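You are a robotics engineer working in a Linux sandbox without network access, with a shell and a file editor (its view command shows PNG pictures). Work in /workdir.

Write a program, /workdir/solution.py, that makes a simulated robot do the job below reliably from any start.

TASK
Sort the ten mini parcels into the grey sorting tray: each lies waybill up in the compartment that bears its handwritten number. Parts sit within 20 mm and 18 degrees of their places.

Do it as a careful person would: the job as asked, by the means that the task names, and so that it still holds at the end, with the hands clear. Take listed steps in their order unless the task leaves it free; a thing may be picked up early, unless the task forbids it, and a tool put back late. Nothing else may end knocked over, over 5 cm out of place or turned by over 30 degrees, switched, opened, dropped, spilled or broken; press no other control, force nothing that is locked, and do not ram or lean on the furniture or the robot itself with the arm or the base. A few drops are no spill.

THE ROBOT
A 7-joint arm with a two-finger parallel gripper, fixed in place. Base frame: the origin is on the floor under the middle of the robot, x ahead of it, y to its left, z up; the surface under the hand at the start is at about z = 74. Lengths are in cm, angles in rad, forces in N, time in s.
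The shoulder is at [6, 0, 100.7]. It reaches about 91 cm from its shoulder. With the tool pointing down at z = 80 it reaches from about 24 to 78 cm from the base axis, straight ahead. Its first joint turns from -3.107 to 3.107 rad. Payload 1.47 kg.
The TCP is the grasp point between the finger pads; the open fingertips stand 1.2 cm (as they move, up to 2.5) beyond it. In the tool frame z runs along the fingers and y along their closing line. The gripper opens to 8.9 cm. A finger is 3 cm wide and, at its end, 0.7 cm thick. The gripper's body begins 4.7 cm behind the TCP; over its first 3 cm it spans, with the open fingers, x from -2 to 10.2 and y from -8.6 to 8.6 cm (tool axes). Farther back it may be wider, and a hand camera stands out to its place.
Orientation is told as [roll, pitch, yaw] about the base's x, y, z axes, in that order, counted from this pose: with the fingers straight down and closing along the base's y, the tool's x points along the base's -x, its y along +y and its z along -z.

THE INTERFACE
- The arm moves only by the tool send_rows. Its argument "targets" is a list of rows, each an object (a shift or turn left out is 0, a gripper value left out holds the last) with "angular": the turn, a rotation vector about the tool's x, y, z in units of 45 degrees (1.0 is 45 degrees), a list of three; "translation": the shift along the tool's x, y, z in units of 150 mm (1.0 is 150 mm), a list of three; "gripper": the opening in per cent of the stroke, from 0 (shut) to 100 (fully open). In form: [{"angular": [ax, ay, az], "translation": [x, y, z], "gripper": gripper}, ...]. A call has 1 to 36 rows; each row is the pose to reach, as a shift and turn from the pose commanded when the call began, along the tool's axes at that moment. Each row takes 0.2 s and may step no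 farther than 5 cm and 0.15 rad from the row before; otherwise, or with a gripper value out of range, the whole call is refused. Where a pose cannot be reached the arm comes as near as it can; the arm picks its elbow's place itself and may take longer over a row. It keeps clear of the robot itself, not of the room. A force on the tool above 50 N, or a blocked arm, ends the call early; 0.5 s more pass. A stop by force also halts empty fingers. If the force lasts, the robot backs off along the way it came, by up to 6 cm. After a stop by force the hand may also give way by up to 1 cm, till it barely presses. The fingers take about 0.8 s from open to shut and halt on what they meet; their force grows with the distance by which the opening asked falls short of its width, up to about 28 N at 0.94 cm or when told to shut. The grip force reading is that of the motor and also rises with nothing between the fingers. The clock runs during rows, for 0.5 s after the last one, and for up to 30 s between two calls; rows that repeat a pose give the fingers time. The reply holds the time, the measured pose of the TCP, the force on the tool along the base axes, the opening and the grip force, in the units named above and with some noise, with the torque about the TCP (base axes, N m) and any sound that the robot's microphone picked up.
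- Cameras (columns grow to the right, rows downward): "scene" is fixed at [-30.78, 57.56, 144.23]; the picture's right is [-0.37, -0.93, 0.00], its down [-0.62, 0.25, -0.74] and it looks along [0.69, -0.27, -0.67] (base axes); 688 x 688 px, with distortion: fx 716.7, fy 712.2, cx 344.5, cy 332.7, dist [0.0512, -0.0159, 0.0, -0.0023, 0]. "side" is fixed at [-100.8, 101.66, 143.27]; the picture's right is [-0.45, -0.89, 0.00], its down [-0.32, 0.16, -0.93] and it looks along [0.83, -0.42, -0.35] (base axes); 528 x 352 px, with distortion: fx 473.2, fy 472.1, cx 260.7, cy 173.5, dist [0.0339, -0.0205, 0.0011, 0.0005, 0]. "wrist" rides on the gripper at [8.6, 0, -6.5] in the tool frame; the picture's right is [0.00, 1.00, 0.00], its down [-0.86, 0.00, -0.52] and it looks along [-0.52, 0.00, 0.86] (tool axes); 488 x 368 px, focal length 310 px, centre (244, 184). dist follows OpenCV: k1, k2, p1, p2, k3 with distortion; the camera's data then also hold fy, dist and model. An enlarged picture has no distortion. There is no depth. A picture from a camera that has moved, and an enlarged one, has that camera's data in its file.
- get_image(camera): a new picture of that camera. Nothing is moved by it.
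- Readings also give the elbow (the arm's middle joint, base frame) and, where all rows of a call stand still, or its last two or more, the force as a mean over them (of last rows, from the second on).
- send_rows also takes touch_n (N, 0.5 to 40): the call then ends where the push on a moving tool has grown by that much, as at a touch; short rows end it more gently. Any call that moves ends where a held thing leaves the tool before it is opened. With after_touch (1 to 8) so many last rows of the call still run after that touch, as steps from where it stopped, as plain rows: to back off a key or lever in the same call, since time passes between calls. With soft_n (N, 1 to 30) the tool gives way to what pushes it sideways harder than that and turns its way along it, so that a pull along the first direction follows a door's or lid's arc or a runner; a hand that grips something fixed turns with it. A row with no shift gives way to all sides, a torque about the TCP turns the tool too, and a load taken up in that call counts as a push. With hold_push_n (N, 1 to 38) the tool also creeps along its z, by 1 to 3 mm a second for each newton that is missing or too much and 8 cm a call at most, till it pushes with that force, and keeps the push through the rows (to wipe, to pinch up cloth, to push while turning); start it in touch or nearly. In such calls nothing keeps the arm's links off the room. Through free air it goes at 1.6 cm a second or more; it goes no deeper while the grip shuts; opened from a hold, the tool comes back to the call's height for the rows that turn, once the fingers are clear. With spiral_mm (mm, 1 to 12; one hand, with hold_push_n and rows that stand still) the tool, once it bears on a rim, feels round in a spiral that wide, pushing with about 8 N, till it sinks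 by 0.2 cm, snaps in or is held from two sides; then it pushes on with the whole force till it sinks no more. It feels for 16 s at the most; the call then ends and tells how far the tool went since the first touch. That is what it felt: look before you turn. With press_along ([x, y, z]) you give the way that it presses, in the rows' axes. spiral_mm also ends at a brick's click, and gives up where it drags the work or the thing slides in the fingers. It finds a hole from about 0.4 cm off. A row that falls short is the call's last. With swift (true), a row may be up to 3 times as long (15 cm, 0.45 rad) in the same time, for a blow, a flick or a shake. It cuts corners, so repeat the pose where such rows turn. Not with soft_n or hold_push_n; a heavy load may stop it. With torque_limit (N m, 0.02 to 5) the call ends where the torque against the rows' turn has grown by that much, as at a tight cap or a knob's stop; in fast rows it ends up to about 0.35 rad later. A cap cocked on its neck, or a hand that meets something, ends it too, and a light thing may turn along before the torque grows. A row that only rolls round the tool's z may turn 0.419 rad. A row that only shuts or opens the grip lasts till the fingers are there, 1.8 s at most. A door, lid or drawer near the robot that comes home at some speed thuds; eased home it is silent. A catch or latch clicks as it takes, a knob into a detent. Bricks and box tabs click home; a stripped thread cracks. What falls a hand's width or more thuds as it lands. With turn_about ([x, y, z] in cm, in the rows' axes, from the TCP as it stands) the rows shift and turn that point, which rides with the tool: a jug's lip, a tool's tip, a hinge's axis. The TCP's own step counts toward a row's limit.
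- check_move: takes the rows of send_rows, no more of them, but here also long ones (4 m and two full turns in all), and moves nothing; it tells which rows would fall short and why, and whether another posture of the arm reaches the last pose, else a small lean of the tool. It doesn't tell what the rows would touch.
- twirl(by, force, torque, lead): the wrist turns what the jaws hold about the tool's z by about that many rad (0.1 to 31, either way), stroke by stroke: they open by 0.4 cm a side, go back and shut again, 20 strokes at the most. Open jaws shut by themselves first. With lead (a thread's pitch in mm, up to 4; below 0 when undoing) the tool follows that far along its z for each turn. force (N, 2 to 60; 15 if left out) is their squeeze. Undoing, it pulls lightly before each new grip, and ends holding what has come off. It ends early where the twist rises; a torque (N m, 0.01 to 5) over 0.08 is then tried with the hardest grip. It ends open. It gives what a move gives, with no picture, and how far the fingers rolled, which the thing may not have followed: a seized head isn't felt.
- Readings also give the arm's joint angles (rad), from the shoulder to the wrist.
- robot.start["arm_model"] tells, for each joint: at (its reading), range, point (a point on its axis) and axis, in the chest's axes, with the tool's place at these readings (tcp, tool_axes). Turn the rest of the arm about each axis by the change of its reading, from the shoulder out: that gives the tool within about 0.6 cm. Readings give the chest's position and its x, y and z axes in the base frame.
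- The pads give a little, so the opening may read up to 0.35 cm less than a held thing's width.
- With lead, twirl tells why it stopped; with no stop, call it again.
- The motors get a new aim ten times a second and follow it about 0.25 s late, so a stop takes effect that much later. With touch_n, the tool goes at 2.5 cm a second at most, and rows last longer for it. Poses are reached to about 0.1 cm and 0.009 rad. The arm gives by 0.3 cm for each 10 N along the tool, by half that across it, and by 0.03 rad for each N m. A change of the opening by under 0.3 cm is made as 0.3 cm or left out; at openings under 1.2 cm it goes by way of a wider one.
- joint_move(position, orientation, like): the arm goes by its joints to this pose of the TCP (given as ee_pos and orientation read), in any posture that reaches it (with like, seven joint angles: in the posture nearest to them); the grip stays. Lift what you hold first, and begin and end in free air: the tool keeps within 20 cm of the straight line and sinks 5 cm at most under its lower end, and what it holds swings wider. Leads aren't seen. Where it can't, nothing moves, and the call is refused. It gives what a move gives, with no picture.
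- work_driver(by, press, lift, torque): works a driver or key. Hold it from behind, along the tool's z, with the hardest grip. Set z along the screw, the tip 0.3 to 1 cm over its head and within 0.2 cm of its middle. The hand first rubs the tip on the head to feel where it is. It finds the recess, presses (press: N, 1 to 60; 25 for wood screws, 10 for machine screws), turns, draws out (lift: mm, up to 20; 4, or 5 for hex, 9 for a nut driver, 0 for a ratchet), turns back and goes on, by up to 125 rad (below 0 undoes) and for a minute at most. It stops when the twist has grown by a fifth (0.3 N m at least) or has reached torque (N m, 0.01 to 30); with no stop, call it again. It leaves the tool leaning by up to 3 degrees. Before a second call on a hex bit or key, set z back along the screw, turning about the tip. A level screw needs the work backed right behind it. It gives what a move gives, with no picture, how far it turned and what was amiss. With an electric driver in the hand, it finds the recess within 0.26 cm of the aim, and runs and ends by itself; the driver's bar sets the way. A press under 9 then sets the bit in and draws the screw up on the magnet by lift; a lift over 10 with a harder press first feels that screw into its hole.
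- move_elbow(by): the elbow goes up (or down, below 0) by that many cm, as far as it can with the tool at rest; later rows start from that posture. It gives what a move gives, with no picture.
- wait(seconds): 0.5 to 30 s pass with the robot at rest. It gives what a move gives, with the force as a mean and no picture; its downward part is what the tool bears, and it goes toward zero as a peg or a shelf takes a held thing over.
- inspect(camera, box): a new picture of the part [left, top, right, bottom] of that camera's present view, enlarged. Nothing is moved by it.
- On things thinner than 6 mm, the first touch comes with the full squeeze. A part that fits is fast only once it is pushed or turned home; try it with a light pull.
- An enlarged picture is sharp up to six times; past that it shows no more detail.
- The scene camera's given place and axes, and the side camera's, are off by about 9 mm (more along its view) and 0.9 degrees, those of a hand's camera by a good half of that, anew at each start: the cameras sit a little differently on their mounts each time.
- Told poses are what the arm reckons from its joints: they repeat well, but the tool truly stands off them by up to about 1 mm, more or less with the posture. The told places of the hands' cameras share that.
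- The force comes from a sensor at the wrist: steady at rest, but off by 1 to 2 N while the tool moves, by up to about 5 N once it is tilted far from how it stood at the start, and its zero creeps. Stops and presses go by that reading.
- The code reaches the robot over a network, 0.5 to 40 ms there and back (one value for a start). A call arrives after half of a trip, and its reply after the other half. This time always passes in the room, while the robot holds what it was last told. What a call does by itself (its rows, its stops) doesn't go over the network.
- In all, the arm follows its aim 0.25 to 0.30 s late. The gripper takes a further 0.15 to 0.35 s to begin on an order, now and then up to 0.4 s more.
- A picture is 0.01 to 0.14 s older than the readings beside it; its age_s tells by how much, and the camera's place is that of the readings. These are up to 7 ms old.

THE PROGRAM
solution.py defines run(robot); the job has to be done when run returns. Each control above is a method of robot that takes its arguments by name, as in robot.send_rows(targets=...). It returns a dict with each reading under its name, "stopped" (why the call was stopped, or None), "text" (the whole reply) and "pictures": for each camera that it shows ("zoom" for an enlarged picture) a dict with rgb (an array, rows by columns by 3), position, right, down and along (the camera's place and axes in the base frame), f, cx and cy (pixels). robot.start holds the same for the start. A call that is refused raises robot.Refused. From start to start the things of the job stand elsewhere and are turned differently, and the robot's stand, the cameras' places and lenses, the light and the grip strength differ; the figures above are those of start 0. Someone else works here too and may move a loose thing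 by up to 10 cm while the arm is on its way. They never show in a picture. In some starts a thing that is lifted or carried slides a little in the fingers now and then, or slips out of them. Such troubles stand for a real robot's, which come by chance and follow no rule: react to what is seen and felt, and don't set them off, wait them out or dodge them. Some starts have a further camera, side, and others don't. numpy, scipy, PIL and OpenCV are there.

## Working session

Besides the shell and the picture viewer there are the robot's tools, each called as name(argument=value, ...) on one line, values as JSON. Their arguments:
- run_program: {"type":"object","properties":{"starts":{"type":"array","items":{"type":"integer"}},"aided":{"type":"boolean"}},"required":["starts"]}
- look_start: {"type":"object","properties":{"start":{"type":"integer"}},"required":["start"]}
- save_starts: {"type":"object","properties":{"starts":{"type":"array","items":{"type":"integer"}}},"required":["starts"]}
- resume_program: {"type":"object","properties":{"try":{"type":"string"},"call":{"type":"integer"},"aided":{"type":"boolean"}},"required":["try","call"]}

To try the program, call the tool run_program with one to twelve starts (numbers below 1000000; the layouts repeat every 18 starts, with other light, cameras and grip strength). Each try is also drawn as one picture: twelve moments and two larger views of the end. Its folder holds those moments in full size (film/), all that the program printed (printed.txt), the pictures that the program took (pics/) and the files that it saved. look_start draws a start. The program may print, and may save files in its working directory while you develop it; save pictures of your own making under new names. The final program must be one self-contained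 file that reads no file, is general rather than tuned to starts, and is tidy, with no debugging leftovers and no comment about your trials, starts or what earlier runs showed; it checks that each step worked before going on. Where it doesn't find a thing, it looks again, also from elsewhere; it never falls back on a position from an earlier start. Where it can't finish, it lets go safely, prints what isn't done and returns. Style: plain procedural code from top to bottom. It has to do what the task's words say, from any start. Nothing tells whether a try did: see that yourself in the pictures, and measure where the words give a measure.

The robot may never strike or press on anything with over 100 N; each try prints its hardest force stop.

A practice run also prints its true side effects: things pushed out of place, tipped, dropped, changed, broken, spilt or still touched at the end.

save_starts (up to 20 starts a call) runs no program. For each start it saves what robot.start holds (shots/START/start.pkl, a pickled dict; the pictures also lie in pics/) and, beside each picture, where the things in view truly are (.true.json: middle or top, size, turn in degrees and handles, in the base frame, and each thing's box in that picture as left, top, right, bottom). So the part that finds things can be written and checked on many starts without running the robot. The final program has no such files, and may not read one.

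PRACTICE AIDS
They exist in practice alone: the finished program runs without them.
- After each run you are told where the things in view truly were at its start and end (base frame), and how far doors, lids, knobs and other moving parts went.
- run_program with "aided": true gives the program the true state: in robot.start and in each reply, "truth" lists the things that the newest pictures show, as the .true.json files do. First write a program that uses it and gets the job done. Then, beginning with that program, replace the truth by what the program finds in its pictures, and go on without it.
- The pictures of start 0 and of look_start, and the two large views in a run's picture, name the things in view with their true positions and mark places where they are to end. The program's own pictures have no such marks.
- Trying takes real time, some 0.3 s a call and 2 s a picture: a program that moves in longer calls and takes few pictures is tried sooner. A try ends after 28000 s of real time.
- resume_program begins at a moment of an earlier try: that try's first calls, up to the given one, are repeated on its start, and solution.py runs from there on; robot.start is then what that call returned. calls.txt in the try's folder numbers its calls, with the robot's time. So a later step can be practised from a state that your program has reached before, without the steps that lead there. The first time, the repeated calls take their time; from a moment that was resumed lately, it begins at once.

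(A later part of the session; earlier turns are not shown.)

```bash
cd /workdir; cat dev/p6_find.py
```

```text
# ---------------------------------------------------------------- table and tray

def table_from(s, points, green):
    """The table as the rectangle round the green points, with its y away from the robot."""
    patches, _ = ndimage.label(grown(grown(green, -2), 2))
    areas = np.bincount(patches[patches > 0], minlength=1)
    if areas.max() < 1500:
        return None
    top = points[areas[patches] > 0.1 * areas.max()]
    middle, sides, angle = cv2.minAreaRect(top[:, :2].astype(np.float32))
    angle = np.radians(angle) + (sides[0] < sides[1]) * np.pi / 2
    if turn(angle * UP)[:2, 1] @ (middle - s.arm.points[0, :2]) < 0:
        angle += np.pi
    return make_box(frame(turn(angle * UP), [*middle, s.floor - 1.2]), [max(sides), min(sides), 2.4])


def find_table(s, views):
    """The table, from where the views show its green; None if they don't."""
    line = np.arange(-120, 120, 0.5)
    points = np.stack(np.meshgrid(line, line, [s.floor], indexing="ij"), -1)[:, :, 0]
    votes = np.zeros(points.shape[:2])
    for view in views:
        ahead = local(view.pose, points)[..., 2] > 10
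        marks = (view.green - 0.7 * view.grey) * ~view.hidden
        votes += ahead * sample(marks, project(view, points))
    return table_from(s, points, votes > 0.5)


def refit_table(s, views):
    """Measure the table's edges, which tell where the walls are."""
    sights = [(view, (view.green.astype(np.float32) - view.grey)
               * ~(view.hidden | silhouette(view, s.tray, 0.3)), whole) for view in views]
    spread = [2, 2, 1, 1e-4, 1e-4, 0.05, 3, 3, 1e-3]
    table = find_table(s, views) or s.table
    s.table = fit_box(table, sights, spread, floor=s.floor - table.size[2], reach=2).box


def find_tray(s, views):
    """The tray, searched for all over the table; None if it isn't seen."""
    def build(rows):
        poses = frame(turn(rows[:, 2:] * UP), np.c_[rows[:, :2], 0 * rows[:, 0] + height])
        return poses, np.tile(TRAY_SIZE, (len(rows), 1)), 0

    height, rng = s.floor + TRAY_SIZE[2] / 2, np.random.default_rng(0)
    marks = [tray_marks(s, view) for view in views]
    rays = weighted_rays(views, marks, s.table.pose[:3, 3], s.table.size[0] / 2, 2.0)
    spots = placed(s.table.pose, rng.uniform(-0.3, 0.3, (300, 3)) * s.table.size * [1, 0.6, 0])
    first = np.c_[spots[:, :2], rng.uniform(0, np.pi, 300)]
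    box, _ = search_box(rays, build, first, np.array([3, 3, 0.2]), 20, 60)
    if s.tray is not None and box.pose[:3, 0] @ s.tray.pose[:3, 0] < 0:
        box.pose = box.pose @ frame(turn(np.pi * UP))
    fit = refit_tray(box, views, marks)
    return fit.box if fit.good > 60 else None


def refit_tray(tray, views, marks, screens=()):
    sights = [(view, mark, whole) for view, mark in zip(views, marks)]
    return fit_box(tray, sights, [1, 1, 1e-3, 1e-4, 1e-4, 0.05] + [1e-3] * 3, screens, reach=1.8)


def calibrate(s, views):
    """Find how the hand's camera truly sits, and with it the tray and the table's height."""
    sights = [(view, tray_marks(s, view), whole) for view in views]
    spread = [1, 1, 0.3, 1e-4, 1e-4, 0.05, 0.1, 0.1, 1e-3] + [0.7] * 3 + [0.012] * 3
    fit = fit_box(make_box(s.tray.pose, TRAY_SIZE), sights, spread, reach=1.8)
    s.tray, s.correction, s.mount = fit.box, s.correction @ fit.lens, s.mount @ fit.lens
    s.floor = corners(s.tray)[:, 2].min()
    for view in views:
        view.pose = view.pose @ fit.lens
    return fit.good > 200 and fit.share > 0.5


def tray_walls(s):
    length, depth, height = TRAY_SIZE
    walls = [([x * (length - TRAY_SHEET), 0, 0], [TRAY_SHEET, depth, height])
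             for x in np.linspace(-0.5, 0.5, COLUMNS + 1)]
    walls += [([0, y * (depth - TRAY_SHEET), 0], [length, TRAY_SHEET, height])
              for y in np.linspace(-0.5, 0.5, ROWS + 1)]
    return [make_box(s.tray.pose @ frame(origin=middle), size) for middle, size in walls]


def tray_has_moved(s, view):
    """Whether a view shows table where the tray was, or a label across one of its walls."""
    area = (view.f[0] / (view.pose[2, 3] - s.floor)) ** 2
    table = grown(view.green & ~view.hidden & silhouette(view, s.tray, -0.4), -2)
    walls = np.any([silhouette(view, wall, -0.1) for wall in tray_walls(s)], 0)
    for parcel in s.parcels:
        walls &= ~silhouette(view, parcel, 1.0)
    return table.sum() > 4 * area or (grown(view.yellow, -1) & walls).sum() > 4 * area


# ---------------------------------------------------------------- parcels

def make_parcel(box):
    """A parcel with its axes sorted by size; which side bears the waybill is not known yet."""
    order = np.argsort(-box.size)
    axes = box.pose[:3, order]
    axes[:, 2] = np.cross(axes[:, 0], axes[:, 1])
    return Record(pose=frame(axes, box.pose[:3, 3]), size=box.size[order], paper=None,
                  misfit=None, place=None)


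def on_table(s, box):
    """Whether a box lies squarely on the table top."""
    return (np.abs(box.pose[2, :3]).max() > 0.995 and corners(box)[:, 2].min() < s.floor + 0.5
            and box_distance(s.tray, box.pose[:3, 3]) > 1.5)


def is_sorted(s, parcel):
    """Whether a parcel lies flat, waybill up, on the floor of its own compartment."""
    if parcel.place is None:
        return False
    within = np.linalg.inv(compartments(s)[parcel.place]) @ parcel.pose
    return (np.abs(within[:2, 3]).max() < 1.7 and within[2, 3] - parcel.size[2] / 2 < 0.65
            and within[2, 2] > np.cos(0.12) and abs(within[0, 0]) > np.cos(0.25))


def parcel_sights(parcel, views, marks):
    """The outlines to fit a parcel to: its own and, once that is known, its waybill's."""
    def waybill(box):
        return make_box(box.pose @ parcel.paper.pose, parcel.paper.size)

    sights = [(view, mark, edges) for view, mark in zip(views, marks)]
    if parcel.paper is not None:
        sights += [(view, paper_marks(view), waybill) for view in views
                   if unit(local(parcel.pose, view.pose[:3, 3]))[2] > 0.5]
    return sights


def refit_parcel(s, parcel, views, marks, sizing=1e-3, reach=1.2):
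    """Fit a parcel anew; sizing is how far its size may change."""
    screens = [box for box in s.parcels if box is not parcel] + tray_walls(s)
    start, spread, floor = make_box(parcel.pose, parcel.size), [1, 1, 0.6, 0.12, 0.12, 0.2], None
    if on_table(s, parcel):
        start.pose, spread, floor = levelled(parcel.pose), [2, 2, 1, 1e-4, 1e-4, 0.3], s.floor
    return fit_box(start, parcel_sights(parcel, views, marks), spread + [sizing] * 3, screens, floor,
                   reach=reach)


def levelled(pose):
    """The pose turned the shortest way until one of its axes is upright."""
    axis = pose[:3, np.argmax(np.abs(pose[2, :3]))]
    across = np.cross(axis * np.sign(axis[2]), UP)
    return frame(turn(unit(across) * np.arcsin(np.linalg.norm(across))) @ pose[:3, :3], pose[:3, 3])


def is_gone(parcel, views, marks):
    """Whether a view shows the table or a tray label where a parcel is thought to be."""
    for view, mark in zip(views, marks):
        area = (view.f[0] / np.linalg.norm(parcel.pose[:3, 3] - view.pose[:3, 3])) ** 2
        inner = make_box(parcel.pose @ frame(), parcel.size - 1.0)
        inner.pose[2, 3] += 0.2
        background = silhouette(view, inner) & (mark < 0) & (view.green | view.yellow)
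        if grown(background, -2).sum() > 3 * area:
            return True
    return False


def unexplained(views, marks, boxes):
    """The marks without those that the boxes account for."""
    left = []
    for view, mark in zip(views, marks):
        covered = np.zeros(mark.shape, bool)
        for box in boxes:
            covered |= silhouette(view, box, 0.15)
        left.append(mark * ~covered)
    return left


def strongest_spot(s, views, marks):
    """Where the marks most agree on a parcel, or None."""
    best, spot = 0.55, None
    for height in (2.0, 4.5, 7.0):
        points = table_grid(s, height)
        votes = np.array([sample(mark, project(view, points)) for view, mark in zip(views, marks)])
        score = np.minimum(np.maximum(votes, 0).sum(0), 3) * (votes.min(0) > -0.5)
        score = ndimage.gaussian_filter(score, 3) - 0.05 * height
        if score.max() > best:
            best, spot = score.max(), points[np.unravel_index(score.argmax(), score.shape)]
    return spot


def search_parcel(s, views, marks, spot):
    """The box that best explains the marks round a spot: resting on the table or, where that is
    clearly better, lying anyhow on other things."""
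    rays = weighted_rays(views, marks, spot, 9, 0.7)
    worth = np.maximum(rays[2], 0).sum()
    rests = Rotation.from_euler("xy", [[0, 0], [90, 0], [0, 90]], degrees=True).as_matrix()
    others = [box for box in s.parcels if np.linalg.norm(box.pose[:3, 3] - spot) < 16]
    probes = np.array(list(itertools.product(np.linspace(-0.4, 0.4, 5), (-0.35, 0.35), (-0.35, 0.35))))

    def build(rows):
        """A row holds x, y, heading, which face is down, the size, two tilts and a height."""
        sizes = np.clip(rows[:, 4:7], SMALLEST, LARGEST)
        axes = turn(rows[:, 2:3] * UP) @ turn(rows[:, 7:] * [1, 1, 0]) @ rests[rows[:, 3].astype(int)]
        poses = frame(axes, np.c_[rows[:, :2], half_height(axes, sizes) + s.floor + np.abs(rows[:, 9])])
        inner = placed(poses, probes * sizes[:, None])
        overlap = sum((box_distance(box, inner) < 0).mean(1) for box in others)
        return poses, sizes - ROUNDING, overlap * worth

    rng = np.random.default_rng(1)
    first = np.zeros((900, 10))
    first[:, :2], first[:, 2] = spot[:2] + rng.normal(0, 1.3, (900, 2)), rng.uniform(0, np.pi, 900)
    first[:, 3], first[:, 4:7] = np.arange(900) % 3, (SMALLEST + LARGEST) / 2
    spread = np.array([0.8, 0.8, 0.15, 0, 0.6, 0.4, 0.5, 0, 0, 0])
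    box, score = max((search_box(rays, build, first[k::3], spread, 12, 80) for k in range(3)),
                     key=lambda found: found[1])
    if any(box_distance(other, corners(box)).min() < 0.7 for other in others + [s.tray]):
        first[:, 7:] = rng.normal(0, [0.3, 0.25, 1.8], (900, 3))
        spread[7:] = 0.15, 0.12, 0.6
        loose, loose_score = max((search_box(rays, build, first[k::3], spread, 22, 150) for k in range(3)),
                                 key=lambda found: found[1])
        if loose_score > score + 0.03 * worth:
            box = loose
    return make_box(box.pose, box.size + ROUNDING)


def update_parcels(s, views):
    """Forget the parcels that the views show to be gone, and add those that they newly show."""
    marks = [parcel_marks(s, view) for view in views]
    s.parcels = [parcel for parcel in s.parcels if not is_gone(parcel, views, marks)]
    blanks = []
    while len(s.parcels) < PARCEL_COUNT and len(blanks) < 3:
        left = unexplained(views, marks, s.parcels + blanks)
        spot = strongest_spot(s, views, left)
        if spot is None:
            break
        fit = refit_parcel(s, make_parcel(search_parcel(s, views, left, spot)), views, marks, 0.4, 0.8)
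        if fit.good > 20 and fit.share > 0.25:
            s.parcels.append(make_parcel(fit.box))
        else:
            blanks.append(make_box(frame(origin=spot), [5, 5, 4]))
    return marks


def turn_z_to_waybill(parcel, views):
    """Choose a parcel's axes so that z leaves the waybill: the face that shows paper or, failing
    that, the broadest one not seen to be bare. Tells whether paper was seen."""
    best = None
    for quarter in range(4):
        pose = parcel.pose @ frame(turn([quarter * np.pi / 2, 0, 0]))
        size = parcel.size[[0, 2, 1]] if quarter % 2 else parcel.size
        sheet = face_sheet(pose @ frame(origin=size[2] / 2 * UP), 0.6 * size[0], 0.6 * size[1], 0.2)
        marks = [sample(paper_marks(view), project(view, sheet)) for view in views
                 if unit(view.pose[:3, 3] - sheet.mean((0, 1))) @ pose[:3, 2] > 0.25]
        paper = min((mark.mean() for mark in marks if np.abs(mark).mean() > 0.6), default=0)
        score = 3 * (paper > 0.5) - 3 * (paper < -0.3) + size[1] - size[2]
        if best is None or score > best[0]:
            best = score, pose, size, paper > 0.5
    _, parcel.pose, parcel.size, seen = best
    return seen
```

```bash
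cd /workdir; cat dev/p7_plan.py
```

```text
# ---------------------------------------------------------------- planning a pick and a place

HOVER = 9.0                               # the hand starts and ends a grasp this far back
UPRIGHT = np.radians([-30, -20, -10, 0, 10, 20, 30])        # leans of the hand to carry a parcel
SLANTED = np.radians([-60, -50, -40, -30, 30, 40, 50, 60])  # and to give it a quarter turn


def setbacks(s, parcel):
    """How often a step went wrong with a parcel at this place."""
    return sum(np.linalg.norm(spot - parcel.pose[:3, 3]) < 3 for spot in s.setbacks)


def backed(tools, distance):
    return tools @ frame(origin=-distance * UP)


def withdrawn(tools, distance):
    """Tool poses drawn upward out of a grasp, with the pads kept in their planes."""
    y = tools[..., :3, 1]
    return frame(origin=distance * unit(UP - y[..., 2:] * y)) @ tools


def tilt_cost(upward):
    """The cost of a tool's lean from the vertical, from the upward part of its z."""
    lean = np.arccos(np.clip(-upward, -1, 1))
    return np.where(lean < 1.12, 0.8 * lean + lean ** 2, np.inf)


def grasp_poses(size, pose, axis, sign, lean, roll, offset, depth):
    """Tool poses that close along an axis of a parcel. The tool leans about that axis and rolls
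    about its own x; it aims offset along the parcel, with the fingertips depth into it."""
    y = sign[:, None] * pose[:3, axis]
    z = unit(y[:, 2:] * y - UP)
    axes = np.stack([np.cross(y, z), y, z], 2) @ turn(lean[:, None] * [0, 1, 0])
    aim, back = offset[:, None] * [1.0, 0, 0], -axes[:, :, 2] @ pose[:3, :3]
    entry = ((size / 2 - np.sign(back) * aim) / (np.abs(back) + 1e-9)).min(1)
    pads = frame(axes, placed(pose, aim + back * (entry - depth / 2)[:, None]))
    tip = (depth / 2 - fingertip(size[axis]))[:, None] * UP
    return pads @ frame(turn(roll[:, None] * [1, 0, 0])) @ frame(origin=tip), pads @ frame(origin=tip)


def grasp_options(s, parcel, leans, others):
    """The grasps of a parcel, with these leans, that are within reach and clear of other things."""
    boxes, options = others + [parcel], []
    rolls = np.radians([0, -5, 5, -10, 10, -16, 16, -23, 23])
    grid = itertools.product((-1, 1), leans, rolls, (0, -1.2, 1.2, -2.4, 2.4), (3.4, 2.8, 2.3, 1.9, 1.6, 1.3))
    sign, lean, roll, offset, depth = np.transpose(list(grid))
    for axis, (spare, extra) in itertools.product((1, 2), ((2.2, 0), (3.3, 0.3), (1.0, 1.0))):
        if abs(parcel.pose[2, axis]) > 0.72:
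            continue
        opening = min(parcel.size[axis] + spare, STROKE)
        tools, squared = grasp_poses(parcel.size, parcel.pose, axis, sign, lean, roll, offset, depth)
        room = hand_clearance(s, tools, opening, boxes)
        cost = (extra + 0.3 * np.abs(offset) - 2 * np.log(depth) + 8 * np.abs(roll) + tilt_cost(tools[:, 2, 2])
                + 0.6 * (lean < -0.3) - np.minimum(room, 0.7))
        good = np.flatnonzero((room > 0.2) & np.isfinite(cost))
        for gap, distance, near in ((opening, 3, boxes), (opening, HOVER, boxes), (parcel.size[axis], 0, others)):
            good = good[hand_clearance(s, backed(tools[good], distance), gap, near) > 0.2]
        which, joints = postures(s.arm, tools[good])
        if not len(which):
            continue
        which = good[which]
        hover, reached = solve(s.arm, joints, backed(tools[which], HOVER), 5)
        reached &= (strain(s.arm, hover) < 2.5) & (arm_clearance(s, joints, boxes) > 1.5)
        reached &= arm_clearance(s, hover, boxes) > 1.5
        holds = np.linalg.inv(squared) @ parcel.pose
        total = cost[which] + strain(s.arm, joints)
        options += [Record(tool=tools[k], joints=joints[n], hover=hover[n], hold=holds[k], cost=total[n],
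                           width=parcel.size[axis], opening=opening,
                           kind=(axis, sign[k], lean[k], depth[k], joints[n, 6] > 0))
                    for n, k in enumerate(which) if reached[n]]
    cheapest = {}
    for option in sorted(options, key=lambda option: option.cost):
        cheapest.setdefault(option.kind, option)
    for option in cheapest.values():
        option.cost += s.chance.uniform(0, 0.7 * setbacks(s, parcel))
    return list(cheapest.values())


def tray_goals(s, parcel):
    """Poses in which to let a parcel go in its compartment: flat, or tipped about a long edge
    to keep the hand off a wall."""
    floor, (_, width, height) = compartments(s)[parcel.place], parcel.size
    slack = max(((TRAY_SIZE[0] - TRAY_SHEET) / COLUMNS - TRAY_SHEET - width) / 2 - 0.3, 0)
    goals = []
    for way, roll, shift, lift in itertools.product((0, np.pi), np.radians([0, 7, -7, 12, -12, 17, -17, 21, -21, 25, -25]),
                                                    (0, -0.5, 0.5, -1, 1), (0, 0.4, 0.9)):
        edge = np.array([0, -np.sign(roll) * width / 2, 0])
        pose = (floor @ frame(turn([roll, 0, 0]), edge + [0, shift * min(slack, 0.6), lift])
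                @ frame(turn(way * UP), height / 2 * UP - edge))
        goals.append((pose, 10 * abs(roll) + 0.5 * abs(shift) + 1.5 * lift))
    return Record(poses=np.array([g[0] for g in goals]), costs=np.array([g[1] for g in goals]),
                  in_tray=True)


def table_goals(s, parcel, ups):
    """Free places on the table for a parcel with one of these of its axes upward, from which
    its next step can be taken."""
    boxes, poses, costs = obstacles(s, parcel), [], []
    length, depth, _ = s.table.size
    spots = table_grid(s, 0, 3.5).reshape(-1, 3)
    x, y, _ = local(s.table.pose, spots).T
    room = np.min([box_distance(box, spots + UP) for box in boxes]
                  + [length / 2 - np.abs(x) - 3, depth / 2 - np.abs(y) - 3], 0)
    reach = np.linalg.norm(spots[:, :2] - s.arm.points[0, :2], axis=1)
    worth = (0.02 * np.linalg.norm(spots - parcel.pose[:3, 3], axis=1) - 0.2 * np.minimum(room, 11)
             + 0.06 * np.maximum(np.abs(reach - 48) - 8, 0))
    best = [k for k in np.argsort(worth) if room[k] > 4][:36]
    for up in ups:
        side = np.roll(np.abs(up), 1)
        rest = np.array([side, np.cross(up, side), up], float)
        axes = turn(np.arange(12)[:, None] * np.pi / 6 * UP) @ s.table.pose[:3, :3] @ rest
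        middles = spots[best] + half_height(rest, parcel.size) * UP
        found = frame(axes, middles[:, None]).reshape(-1, 4, 4)
        free = room_clearance(s, raised_skin(found, parcel.size), 0, boxes) > 1.5
        ready = np.zeros(len(found), bool)
        for axis, hold in next_holds(parcel.size, rest):
            tools = found @ hold
            open_gap = parcel.size[axis] + 2.2
            good = np.flatnonzero(free & ~ready & (hand_clearance(s, tools, open_gap, boxes) > 0.5)
                                  & (hand_clearance(s, backed(tools, HOVER), open_gap, boxes) > 2))
            which, joints = postures(s.arm, tools[good])
            if len(which):
                hover, reached = solve(s.arm, joints, backed(tools[good[which]], HOVER), 5)
                reached &= np.maximum(strain(s.arm, joints), strain(s.arm, hover)) < 1
                reached &= np.minimum(arm_clearance(s, joints, boxes), arm_clearance(s, hover, boxes)) > 2.5
                ready[good[which[reached]]] = True
        poses.append(found[free])
        costs.append((np.repeat(worth[best], 12) + 4 * ~ready)[free])
    return Record(poses=np.concatenate(poses), costs=np.concatenate(costs), in_tray=False)


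def skin(size):
    """Points all over a box."""
    shares = itertools.product(np.linspace(-0.5, 0.5, 5), (-0.5, 0, 0.5), (-0.5, 0.5))
    return np.array(list(shares)) * size


def raised_skin(poses, size):
    """The points of boxes that rest on the table, lifted to the height of the tray's rim."""
    points = placed(poses, skin(size))
    points[..., 2] = np.maximum(points[..., 2], points[..., 2].min(initial=1e3) + TRAY_SIZE[2])
    return points


def next_holds(size, rest):
    """Closing axes and tool poses, in a parcel's frame, that would serve its next step."""
    up = rest[2]
    if up[2] > 0.5:
        axis, sign, lean = 1, [-1, 1], [0, 0]
    elif abs(up[0]) > 0.5:
        axis, sign, lean = 1, [-1, -1, 1, 1], [-0.7, 0.9, -0.7, 0.9]
    else:
        axis, sign, lean = 1 if abs(up[2]) > 0.5 else 2, [-1, 1], [0.8, 0.8]
    none = np.zeros(len(sign))
    tools = grasp_poses(size, frame(rest), axis, np.array(sign), np.array(lean, float), none, none,
                        none + 2.4)[0]
    holds = np.linalg.inv(frame(rest)) @ tools
    return [(axis, hold) for hold in holds if abs(up[0]) < 0.5 or hold[2, 2] < 0]


def find_route(s, parcel, grasp, goal):
    """Tool poses that carry a held parcel from where it is to above a goal pose of the tool: as
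    low, as short and as little over other things as will do. None if there is no such way."""
    boxes, share = obstacles(s, parcel), np.linspace(0, 1, 41)
    ends = np.array([grasp.tool, goal])
    start, end = ends @ grasp.hold
    first, last = Rotation.from_matrix(ends[:, :3, :3] @ TOOL_DOWN).as_euler("ZXY")
    change = wrapped(last - first)
    bearings = np.arctan2(*(ends[:, :2, 3] - s.arm.points[0, :2]).T[::-1])
    swings = [swing for swing in change[0] + 2 * np.pi * np.array([-1, 0, 1])
              if abs(grasp.joints[6] + wrapped(np.diff(bearings)[0]) - swing) < 3.9]
    vias = np.vstack([(start + end)[:3, 3] / 2, table_grid(s, 0, 8)[1:, 1:].reshape(-1, 3)])
    timings = [(2 * share, share),
               (np.interp(share, [0, 0.33, 0.67, 1], [0, 1, 1, 2]), np.clip(3 * share - 1, 0, 1))]
    bottoms = [pose[2, 3] - half_height(pose, parcel.size) - s.floor for pose in (start, end)]
    levels = [level for level in (3.0, 6.3, 9.0, 12.5, 17.0) if level > max(bottoms[1] + 1.5, bottoms[0] - 1)]
    ways = []
    for via, (along, turned) in itertools.product(vias, timings):
        line = np.transpose([np.interp(along, [0, 1, 2], [start[k, 3], via[k], end[k, 3]]) for k in (0, 1)])
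        points = np.c_[line, 0 * share + s.floor + 1]
        x, y, _ = local(s.table.pose, points).T
        edge = np.minimum(y + s.table.size[1] / 2, s.table.size[0] / 2 - np.abs(x))
        over = sum(box_distance(box, points) < 3 for box in boxes)
        steps = np.linalg.norm(np.diff(line, axis=0), axis=1)
        cost = steps @ (0.02 + 0.04 * over + 0.05 * np.maximum(8 - edge, 0))[1:] + 0.1 * (turned[1] == 0)
        ways += [(cost + 0.2 * level + 0.1 * abs(swing), line, turned, level, swing)
                 for level in levels for swing in swings]
    ways.sort(key=lambda way: way[0])
    tight = np.minimum(hand_clearance(s, ends, grasp.width, boxes),
                       room_clearance(s, placed(raised(ends @ grasp.hold, 3), skin(parcel.size)), 0, [])) - 0.15
    needed = np.minimum(np.minimum(tight[0] + 8 * share, tight[1] + 8 * (1 - share)), 0.9)
    for k in range(0, min(len(ways), 600), 30):
        costs, lines, turned, level, swing = (np.array(part) for part in zip(*ways[k:k + 30]))
        angles = first + turned[..., None] * np.c_[swing, np.tile(change[1:], (len(swing), 1))][:, None]
        axes = Rotation.from_euler("ZXY", angles.reshape(-1, 3)).as_matrix() @ TOOL_DOWN
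        axes = axes.reshape(len(swing), -1, 3, 3) @ grasp.hold[:3, :3]
        heights = s.floor + level[:, None] + half_height(axes, parcel.size)
        carried = frame(axes, np.dstack([lines, heights]))
        paths = carried @ np.linalg.inv(grasp.hold)
        room = np.minimum(hand_clearance(s, paths, grasp.width, boxes),
                          room_clearance(s, placed(carried, skin(parcel.size)), 0, boxes))
        clear = (room >= needed).all(1)
        if not clear.any():
            continue
        paths, worst = paths[clear], 0
        joints = np.tile(grasp.joints, (len(paths), 1))
        for tools in [*paths.transpose(1, 0, 2, 3), np.tile(goal, (len(paths), 1, 1))]:
            joints, reached = solve(s.arm, joints, tools, 3)
            reached &= arm_clearance(s, joints, boxes) > 1
            worst = np.maximum(worst, np.where(reached, strain(s.arm, joints), np.inf))
        if worst.min() < 2.7:
            return paths[np.argmin(costs[clear] + np.where(worst < 2.7, worst, np.inf))]
    return None


def plan_carry(s, parcel, grasps, goals):
    """The best of the grasps and goals that go together, with the route between; or None."""
    if not grasps or not len(goals.poses):
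        return None
    boxes = obstacles(s, parcel)
    tools = goals.poses[None] @ np.linalg.inv([grasp.hold for grasp in grasps])[:, None]
    swing = 1 - np.einsum("gi,gki->gk", [grasp.tool[:3, 1] for grasp in grasps], tools[..., :3, 1])
    costs = (np.array([grasp.cost for grasp in grasps])[:, None] + goals.costs
             + tilt_cost(tools[..., 2, 2]) + 0.15 * swing)
    order = np.argsort(costs, axis=None)[:min(np.isfinite(costs).sum(), 20000)]
    tried = []
    for batch in np.array_split(order, len(order) // 500 + 1):
        g, k = np.unravel_index(batch, costs.shape)
        room = np.zeros(len(g))
        for width in {grasp.width for grasp in grasps}:
            same = np.array([grasps[n].width == width for n in g], bool)
            room[same] = hand_clearance(s, tools[g, k][same], width + (0.3 if goals.in_tray else 1.6), boxes)
        good = np.flatnonzero(room > (0.08 if goals.in_tray else 0.4))
        which, joints = postures(s.arm, tools[g, k][good])
        if not len(which):
            continue
        which = good[which]
        total = costs[g, k][which] + strain(s.arm, joints) - 2 * np.minimum(room[which], 0.5)
        above, reached = solve(s.arm, joints, withdrawn(tools[g, k][which], HOVER), 5)
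        tight = np.minimum(arm_clearance(s, joints, boxes), arm_clearance(s, above, boxes)) < 1.5
        total[tight | ~reached] = np.inf
        for n in np.argsort(total)[:np.isfinite(total).sum()]:
            grasp, tool = grasps[g[which[n]]], tools[g[which[n]], k[which[n]]]
            if any(apart(grasp.tool, a)[1] < 0.15 and apart(tool, b)[1] < 0.15 and apart(tool, b)[0] < 8
                   and abs(grasp.joints[6] - roll) < 1 for a, b, roll in tried):
                continue
            route = find_route(s, parcel, grasp, tool)
            if route is not None:
                return Record(grasp=grasp, goals=goals, goal=goals.poses[k[which[n]]], route=route)
            tried.append((grasp.tool, tool, grasp.joints[6]))
            if len(tried) == 10:
                return None
    return None


def plan_slide(s, parcel):
    """How the shut fingertips can slide a parcel to where it can be taken or, failing that, far
    from where it is; None if they can't."""
    boxes = obstacles(s, parcel)
    headings = turn(np.arange(12)[:, None] * np.pi / 6 * UP) @ s.table.pose[:3, :3]
    moves = np.concatenate([length * headings[:, :, 0] for length in (1.5, 3, 5, 9, 15, 24)])
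    shifts = frame(origin=np.linspace(0, 1, 9)[:, None, None] * moves)
    slid = shifts @ parcel.pose
    room = room_clearance(s, raised_skin(slid, parcel.size), 0, boxes)
    usable = (room > min(room[0, 0] - 0.2, 0.3)).all(0)
    usable &= local(s.table.pose, slid[-1, :, :3, 3])[:, 1] > 5 - s.table.size[1] / 2
    costs = 0.2 * np.linalg.norm(moves, axis=1) - room[-1]
    costs += s.chance.uniform(0, 0.3 * setbacks(s, parcel), len(costs))
    leans = turn(np.concatenate([lean * headings[:, :, 0] for lean in (0.1, 0.35, 0.5, 0.65, 0.8)]))
    axes = (leans[:, None] @ headings @ TOOL_DOWN).reshape(-1, 3, 3)
    order = [k for k in np.argsort(costs) if usable[k]]
    freeing = (k for k in order if len(grasp_options(s, make_box(slid[-1, k], parcel.size), UPRIGHT, boxes)) > 5)
    for k in itertools.chain(freeing, order[::-1]):
        way = unit(moves[k])
        behind = (parcel.size / 2 / (np.abs(way @ parcel.pose[:3, :3]) + 1e-9)).min() - 0.8
        spot = parcel.pose[:3, 3] - behind * way + half_height(parcel.pose, parcel.size) * UP
        tools = backed(frame(axes, spot), fingertip(0))
        stops = np.array([raised(tools, 6), *shifts[:, k, None] @ tools, shifts[-1, k] @ raised(tools, 6)])
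        good = np.flatnonzero((hand_clearance(s, raised(stops, 0.5), 0, boxes) > 0.3).all(0))
        which, hover = postures(s.arm, stops[0, good])
        if not len(which):
            continue
        joints, which = hover, good[which]
        total = tilt_cost(tools[which, 2, 2]) + strain(s.arm, hover)
        for stop in stops[:, which]:
            joints, reached = solve(s.arm, joints, stop, 5)
            total[~reached | (arm_clearance(s, joints, boxes) < 1.5) | (strain(s.arm, joints) > 2.5)] = np.inf
        if np.isfinite(total.min()):
            return Record(hover=hover[total.argmin()], tool=tools[which[total.argmin()]], shift=shifts[-1, k])
    return None


def upward_axis(pose):
    """The axis of a box that points most nearly up, in its own frame."""
    axis = np.argmax(np.abs(pose[2, :3]))
    return np.eye(3)[axis] * np.sign(pose[2, axis])


def plan_step(s, parcel):
    """A parcel's next step: into the tray if its waybill is up, from its end onto its back, and
    from any other side onto its end. Failing that, to a roomier place as it lies."""
    up, others, plan = upward_axis(parcel.pose), obstacles(s, parcel), None
    if up[2] > 0.5:
        if parcel.place is not None and compartment_is_free(s, parcel):
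            plan = plan_carry(s, parcel, grasp_options(s, parcel, UPRIGHT, others), tray_goals(s, parcel))
    elif on_table(s, parcel):
        ups = [UP] if abs(up[0]) > 0.5 else [[1, 0, 0], [-1, 0, 0]]
        plan = plan_carry(s, parcel, grasp_options(s, parcel, SLANTED, others), table_goals(s, parcel, ups))
    return plan or plan_carry(s, parcel, grasp_options(s, parcel, UPRIGHT, others), table_goals(s, parcel, [up]))


def compartment_is_free(s, parcel):
    space = make_box(raised(compartments(s)[parcel.place], 4), [11, 6, 8])
    return all(box_distance(space, placed(other.pose, skin(other.size))).min() > 0
               for other in s.parcels if other is not parcel)
```

```bash
cd /workdir; cat dev/p8_act.py
```

```text
# ---------------------------------------------------------------- looking

def look_over(s, stations):
    """Views of the table; a station is a target and an eye, each as x, y in the table's frame."""
    views = []
    for target, eye in stations:
        eyes = [[eye[0] * k, eye[1] - back, height] for k, back, height in
                ((1, 0, 36), (0.85, 4, 34), (1, -6, 34), (0.6, 8, 32))]
        if aim_camera(s, placed(s.table.pose, np.array([[*target, 1]]))[0], placed(s.table.pose, np.array(eyes))):
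            note(s, s.robot.wait(seconds=0.5))
            views.append(s.robot.get_image(camera="wrist")["pictures"]["wrist"])
    return views


def survey(s):
    """Pictures of the whole table, from other places each time."""
    s.surveys += 1
    rng, end = np.random.default_rng(s.surveys), s.table.size[0] / 2
    stations = [((end - 12, 6), (end - 16, 4)), ((end - 12, -2), (end - 12, -12)), ((end - 20, 4), (end - 32, -4)),
                ((14, 0), (18, -12)), ((8, 0), (8, 4))]
    stations = np.array(stations + [((0, 0), (0, -8))] + list(np.array(stations[::-1]) * [-1, 1]), float)
    stations[:, 1] += rng.uniform(-5, 5, (len(stations), 2)) * (s.surveys > 1)
    set_grip(s, STROKE)
    return look_over(s, stations if local(s.table.pose, s.tool[:3, 3])[0] > 0 else stations[::-1])


def look_at(s, spot, sides, distance=24):
    """Views of a spot from the given sides: level directions, as long as the slope wanted."""
    views = []
    for side in sides:
        eyes = [spot + far * unit(UP + k * turn(swing * UP) @ side) for k, swing, far in
                ((1, 0, distance), (0.8, 0.5, distance), (0.8, -0.5, distance), (0.45, 0, distance + 3),
                 (0, 0, distance + 4))]
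        inward = unit((s.arm.points[0] - spot) * [1, 1, 0])
        if aim_camera(s, spot, eyes + [spot + (distance + 4) * unit(UP + 0.6 * inward + 0.3 * side)]):
            views.append(snapshot(s))
    return views


def get_bearings(s):
    """Find the table, the tray and its numbers, and the parcels."""
    fixed = [picture for name, picture in s.robot.start["pictures"].items() if name != "wrist"]
    for picture in sorted(fixed, key=lambda picture: -picture["rgb"].size):
        if s.table is None and colour_cast(picture) is not None:
            s.table = find_table(s, [make_view(picture, colour_cast(picture))])
    if s.table is None:
        raise Trouble("the table was not found")
    pictures = []
    for _ in range(3):
        pictures += survey(s)
        casts = [cast for cast in map(colour_cast, pictures) if cast is not None]
        if not casts:
            continue
        s.cast = np.median(casts, 0)
        s.tray = find_tray(s, [wrist_view(s, picture) for picture in pictures])
        if s.tray is None:
            continue
        x, y, _ = local(s.table.pose, s.tray.pose[:3, 3])
        pictures += look_over(s, [((x, y), (x + side, y - 8)) for side in (-20, 20)])
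        views = [wrist_view(s, picture) for picture in pictures]
        if calibrate(s, views) + calibrate(s, views) == 0:
            continue
        s.numbers = read_labels(s, views)
        if s.numbers is not None:
            refit_table(s, views)
            s.doubt = 0.0
            update_parcels(s, views)
            return
    raise Trouble("the tray and its numbers were not found")


def take_stock(s):
    """Look over the whole table again for the tray and the parcels."""
    views = [wrist_view(s, picture) for picture in survey(s)]
    if any(tray_has_moved(s, view) for view in views):
        tray = find_tray(s, views)
        if tray is None:
            raise Trouble("the tray was not found")
        for parcel in s.parcels:
            if is_sorted(s, parcel):
                parcel.pose = tray.pose @ np.linalg.inv(s.tray.pose) @ parcel.pose
        s.tray = tray
    s.stale = False
    update_parcels(s, views)


def check_tray(s, views):
    if any(tray_has_moved(s, view) for view in views):
        s.stale = True
        raise Trouble("the tray has moved")


def study(s, parcel):
    """Measure a parcel from close by, find its waybill and read it if it is up."""
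    spot, up = parcel.pose[:3, 3], upward_axis(parcel.pose)
    across = unit(parcel.pose[:3, 1 if abs(up[2]) > 0.5 else 2] * [1, 1, 0])
    along = np.cross(UP, across)
    sides = [0.7 * across + 0.25 * along, -0.7 * across + 0.25 * along, -0.3 * along]
    if not on_table(s, parcel):
        sides.insert(2, 0.7 * along)
    set_grip(s, STROKE)
    views = look_at(s, spot, sides)
    if len(views) < 2:
        raise Trouble("a parcel could not be looked at")
    check_tray(s, views)
    marks = [parcel_marks(s, view) for view in views]
    fit = refit_parcel(s, parcel, views, marks, 0.4 if parcel.paper is None else 1e-3)
    parcel.pose, parcel.size = fit.box.pose, fit.box.size
    if fit.share < 0.7 or is_gone(parcel, views, marks):
        s.parcels = [other for other in s.parcels if other is not parcel]
    update_parcels(s, views)
    found = min(s.parcels, key=lambda other: np.linalg.norm(other.pose[:3, 3] - spot), default=None)
    if found is None or np.linalg.norm(found.pose[:3, 3] - spot) > 4:
        s.lost = spot if len(s.parcels) < PARCEL_COUNT else None
        raise Trouble("a parcel is no longer where it was")
    if found.paper is None and turn_z_to_waybill(found, views) and found.pose[2, 2] > 0.7:
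        if not read_waybill(s, found, close_up(s, views[-1], found)) and setbacks(s, found) < 2:
            raise Trouble("a waybill could not be read")
    assign_numbers(s)
    return found


# ---------------------------------------------------------------- picking and placing

def lose(s, parcel):
    """Forget a parcel, so that it is searched for round the place where it last was."""
    s.parcels = [other for other in s.parcels if other is not parcel]
    s.held, s.lost = None, parcel.pose[:3, 3]


def check_hold(s):
    """Make sure that the parcel is still between the fingers."""
    parcel, grasp = s.held
    parcel.pose, grasp.tool, grasp.joints = s.tool @ grasp.hold, s.tool, s.joints
    if not squeeze(s, grasp.width):
        lose(s, parcel)
        raise Trouble("a parcel slipped out of the fingers")


def is_in_place(s, parcel):
    """Whether the hand's camera shows a parcel where it is thought to be."""
    if setbacks(s, parcel) > 1:
        return True
    view = snapshot(s)
    check_tray(s, [view])
    marks = [parcel_marks(s, view)]
    fit = refit_parcel(s, parcel, [view], marks)
    distance, angle = apart(fit.box.pose, parcel.pose)
    return not is_gone(parcel, [view], marks) and (fit.share < 0.7 or (distance < 0.8 and angle < 0.2))


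def measure_hold(s):
    """See how a parcel that shows its waybill sits in the fingers; tells how far it has slid."""
    parcel, grasp = s.held
    view = snapshot(s)
    spread = [1.0, 0.05, 0.8, 0.06, 0.12, 0.02] + [1e-3] * 3
    fit = fit_box(parcel, parcel_sights(parcel, [view], [parcel_marks(s, view)]), spread,
                  axes=s.tool[:3, :3], reach=1.5)
    if fit.good < 15 or fit.share < 0.25:
        raise Trouble("a parcel does not sit in the fingers as it should")
    distance, angle = apart(fit.box.pose, parcel.pose)
    parcel.pose, grasp.hold = fit.box.pose, np.linalg.inv(s.tool) @ fit.box.pose
    check_tray(s, [view])
    return max(distance, angle * 0.7 * parcel.size[0])


def pick(s, parcel, grasp):
    """Take a parcel and lift it just clear."""
    set_grip(s, grasp.opening)
    if not travel(s, grasp.hover):
        raise Trouble("there is no way to a parcel")
    there = (is_in_place(s, parcel) and follow(s, [backed(grasp.tool, 5.5)])
             and follow(s, [grasp.tool], step=0.5, touch_n=6) and is_in_place(s, parcel))
    if there:
        set_grip(s, min(grasp.width + 0.2 + 2 * abs(s.tool[2, 1]), grasp.opening - 0.4))
    if not (there and squeeze(s, grasp.width) and s.gap < grasp.width + 0.8 + 4 * abs(s.tool[2, 1])):
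        set_grip(s, grasp.opening)
        follow(s, [backed(grasp.tool, HOVER)], step=1.5)
        lose(s, parcel)
        raise Trouble("a parcel was not where the fingers went for it")
    s.held = parcel, grasp
    follow(s, [raised(s.tool, 2.5)], step=1.0)
    check_hold(s)
    grasp.width = s.gap


def carry(s, route):
    """Take the held parcel along a route; where the arm gets stuck, it goes back."""
    arrived = follow(s, route, step=2.0)
    check_hold(s)
    if not arrived:
        passed = np.argmin([sum(apart(s.tool, pose)) for pose in route])
        follow(s, route[passed::-1], step=2.0)
        check_hold(s)
        raise Trouble("a parcel could not be carried the way that was planned")


def lower(s, tool, allowance):
    """Let the held parcel down till it touches; if that is too soon, lift it again and tell False."""
    above = raised(tool, s.tool[2, 3] - tool[2, 3])
    if follow(s, [above]) and follow(s, [raised(tool, 0.7)], step=0.45, touch_n=5):
        follow(s, [raised(tool, -0.6)], step=0.12, touch_n=3)
    check_hold(s)
    if s.tool[2, 3] - tool[2, 3] < allowance:
        return True
    follow(s, [above], step=1.0)
    check_hold(s)
    return False


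def release(s, spare):
    set_grip(s, s.gap + spare)
    s.held = None
    follow(s, [withdrawn(s.tool, HOVER)], step=1.5)


def place(s, plan):
    """Carry the held parcel to its goal and let it go there."""
    (parcel, grasp), goals = s.held, plan.goals
    for shift, tolerance in ((0, 0.6), (0, 1.0), (0.3, 1.0), (-0.3, 1.0)):
        carry(s, plan.route)
        if not goals.in_tray or measure_hold(s) < tolerance:
            goal = plan.goal @ frame(origin=[shift * goals.in_tray, 0, 0])
            if lower(s, goal @ np.linalg.inv(grasp.hold), 0.9 if goals.in_tray else 1.6):
                release(s, 0.7 if goals.in_tray else 1.8)
                parcel.pose = levelled(goal)
                parcel.pose[2, 3] = s.floor + half_height(parcel.pose, parcel.size)
                parcel.pose[2, 3] += goals.in_tray * TRAY_SHEET
                view = snapshot(s)
                fit = refit_parcel(s, parcel, [view], [parcel_marks(s, view)])
                parcel.pose = fit.box.pose if fit.share > 0.6 else parcel.pose
                return
            if not goals.in_tray:
                goals.costs += 5 * (np.linalg.norm((goals.poses - goal)[:, :3, 3], axis=1) < 8)
        plan = plan_carry(s, parcel, [grasp], goals)
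        if plan is None:
            break
    raise Trouble("a parcel could not be put where it was meant to go")


def set_aside(s):
    """Put what the hand holds down on the table or, with no way there, on what is below it."""
    parcel, grasp = s.held
    plan = plan_carry(s, parcel, [grasp], table_goals(s, parcel, [upward_axis(parcel.pose)]))
    try:
        if plan is not None:
            place(s, plan)
    finally:
        if s.held is not None:
            follow(s, [raised(s.tool, s.floor - corners(parcel)[:, 2].min() - 1)], step=0.3, touch_n=4)
            parcel.pose = s.tool @ grasp.hold
            release(s, 1.0)
            lose(s, parcel)


def slide(s, parcel):
    """Press the shut fingertips lightly on a parcel and slide it out of a tight place."""
    plan = plan_slide(s, parcel) if on_table(s, parcel) else None
    if plan is None:
        raise Trouble("a parcel can't be taken where it lies")
    set_grip(s, 0)
    if not travel(s, plan.hover):
        raise Trouble("there is no way to a parcel")
    if follow(s, [raised(plan.tool, 2)], step=0.5, touch_n=4):
        follow(s, [raised(plan.tool, -0.5)], step=0.1, touch_n=4)
        if s.stopped:
            pressed = raised(s.tool, -0.2)
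            follow(s, [pressed, plan.shift @ pressed], step=0.3, touch_n=16)
            parcel.pose = plan.shift @ parcel.pose
    follow(s, [raised(s.tool, 6)], step=1.5)
    lose(s, parcel)


def advance(s, parcel):
    """Take one parcel one step nearer to its compartment."""
    spot = parcel.pose[:3, 3]
    try:
        parcel = study(s, parcel)
        if is_sorted(s, parcel) or must_wait(s, parcel):
            return
        plan = plan_step(s, parcel)
        if plan is not None:
            pick(s, parcel, plan.grasp)
            place(s, plan)
        elif setbacks(s, parcel):
            slide(s, parcel)
            s.setbacks.append(spot)
        else:
            raise Trouble("a parcel has too little room round it")
    except Trouble:
        s.setbacks.append(spot)
        raise


# ---------------------------------------------------------------- the job

def must_wait(s, parcel):
    """Whether a parcel that is ready for the tray should let another go first: the one that takes
    up its compartment, or the neighbour by a wall, for which the hand needs its room."""
    if parcel.place is None or parcel.pose[2, 2] < 0.7 or not on_table(s, parcel) or s.impatient:
        return False
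    floors = compartments(s)
    filled = [other.place for other in s.parcels if is_sorted(s, other)]
    for place, floor in enumerate(floors):
        beside = 1 < np.linalg.norm(floor[:3, 3] - floors[parcel.place][:3, 3]) < 9
        linkage = placed(floor, np.array([[0, -7.8, 8], [0, 7.8, 8]]))
        if beside and place not in filled and room_clearance(s, linkage, 0, []) < 0:
            return True
    return not compartment_is_free(s, parcel)


def next_parcel(s):
    """The parcel to deal with next: strays in the tray, then those that lie waybill up."""
    def rank(parcel):
        up = upward_axis(parcel.pose)
        stage = 0 if not on_table(s, parcel) else 1 if abs(up[0]) > 0.5 else 2 if up[2] > 0.5 else 3
        return (stage + 1.5 * setbacks(s, parcel) + 9 * must_wait(s, parcel)
                + np.linalg.norm(parcel.pose[:3, 3] - s.tool[:3, 3]) / 100)

    s.impatient = False
    parcel = min((parcel for parcel in s.parcels if not is_sorted(s, parcel)), key=rank, default=None)
    s.impatient = parcel is not None and must_wait(s, parcel)
    return parcel


def inspect_tray(s):
    """Look at the full tray; tells whether every parcel lies in it as it should."""
    set_grip(s, STROKE)
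    views = []
    for x in (-11, 0, 11):
        spot = placed(s.tray.pose, np.array([[x, 0, 3]]))[0]
        views += look_at(s, spot, [-0.2 * s.table.pose[:3, 1]], 22)
    check_tray(s, views)
    marks = update_parcels(s, views)
    for parcel in list(s.parcels):
        fit = refit_parcel(s, parcel, views, marks)
        parcel.pose = fit.box.pose
        if fit.good < 20:
            parcel.paper = parcel.misfit = parcel.place = None
    return sum(is_sorted(s, parcel) for parcel in s.parcels) == PARCEL_COUNT


def sort_parcels(s):
    """Work until all is sorted, or until nothing more comes of it; tells whether all is sorted."""
    searches = 0
    for _ in range(90):
        try:
            if s.held is not None:
                set_aside(s)
            if s.lost is not None:
                spot, s.lost = np.r_[s.lost[:2], s.floor + 2], None
                follow(s, [raised(s.tool, 3)])
                set_grip(s, STROKE)
                update_parcels(s, look_at(s, spot, 0.5 * turn(np.arange(3)[:, None] * 2.1 * UP)[:, 0], 28))
            if s.stale or (len(s.parcels) < PARCEL_COUNT and searches < 2):
                take_stock(s)
                searches = searches + 1 if len(s.parcels) < PARCEL_COUNT else 0
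                continue
            parcel = next_parcel(s)
            if parcel is None:
                if len(s.parcels) < PARCEL_COUNT:
                    return False
                if inspect_tray(s):
                    return True
            elif setbacks(s, parcel) > 6:
                return False
            else:
                advance(s, parcel)
        except Trouble as trouble:
            print(f"Trying again: {trouble}.")
    return False


def run(robot):
    s = Record(robot=robot, arm=read_arm(robot.start), digits=digit_samples(), floor=TABLE_Z, table=None,
               tray=None, numbers=None, parcels=[], correction=np.eye(4), doubt=2.0, chance=np.random.default_rng(0), held=None,
               lost=None, stale=False, impatient=False, surveys=0, setbacks=[])
    note(s, robot.start)
    s.mount = np.linalg.inv(s.tool) @ camera_pose(robot.start["pictures"]["wrist"])
    try:
        get_bearings(s)
        if sort_parcels(s):
            print("All ten parcels lie waybill up in their compartments.")
            return
    except Trouble as trouble:
        print(f"Stopped: {trouble}.")
    if s.held is not None:
        with contextlib.suppress(Trouble):
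            set_aside(s)
    filled = [parcel.place for parcel in s.parcels if is_sorted(s, parcel)]
    missing = [number for place, number in enumerate(s.numbers or []) if place not in filled]
    print("Not done: no parcel is sorted." if not filled else f"Not done: the parcels numbered {missing}.")
```

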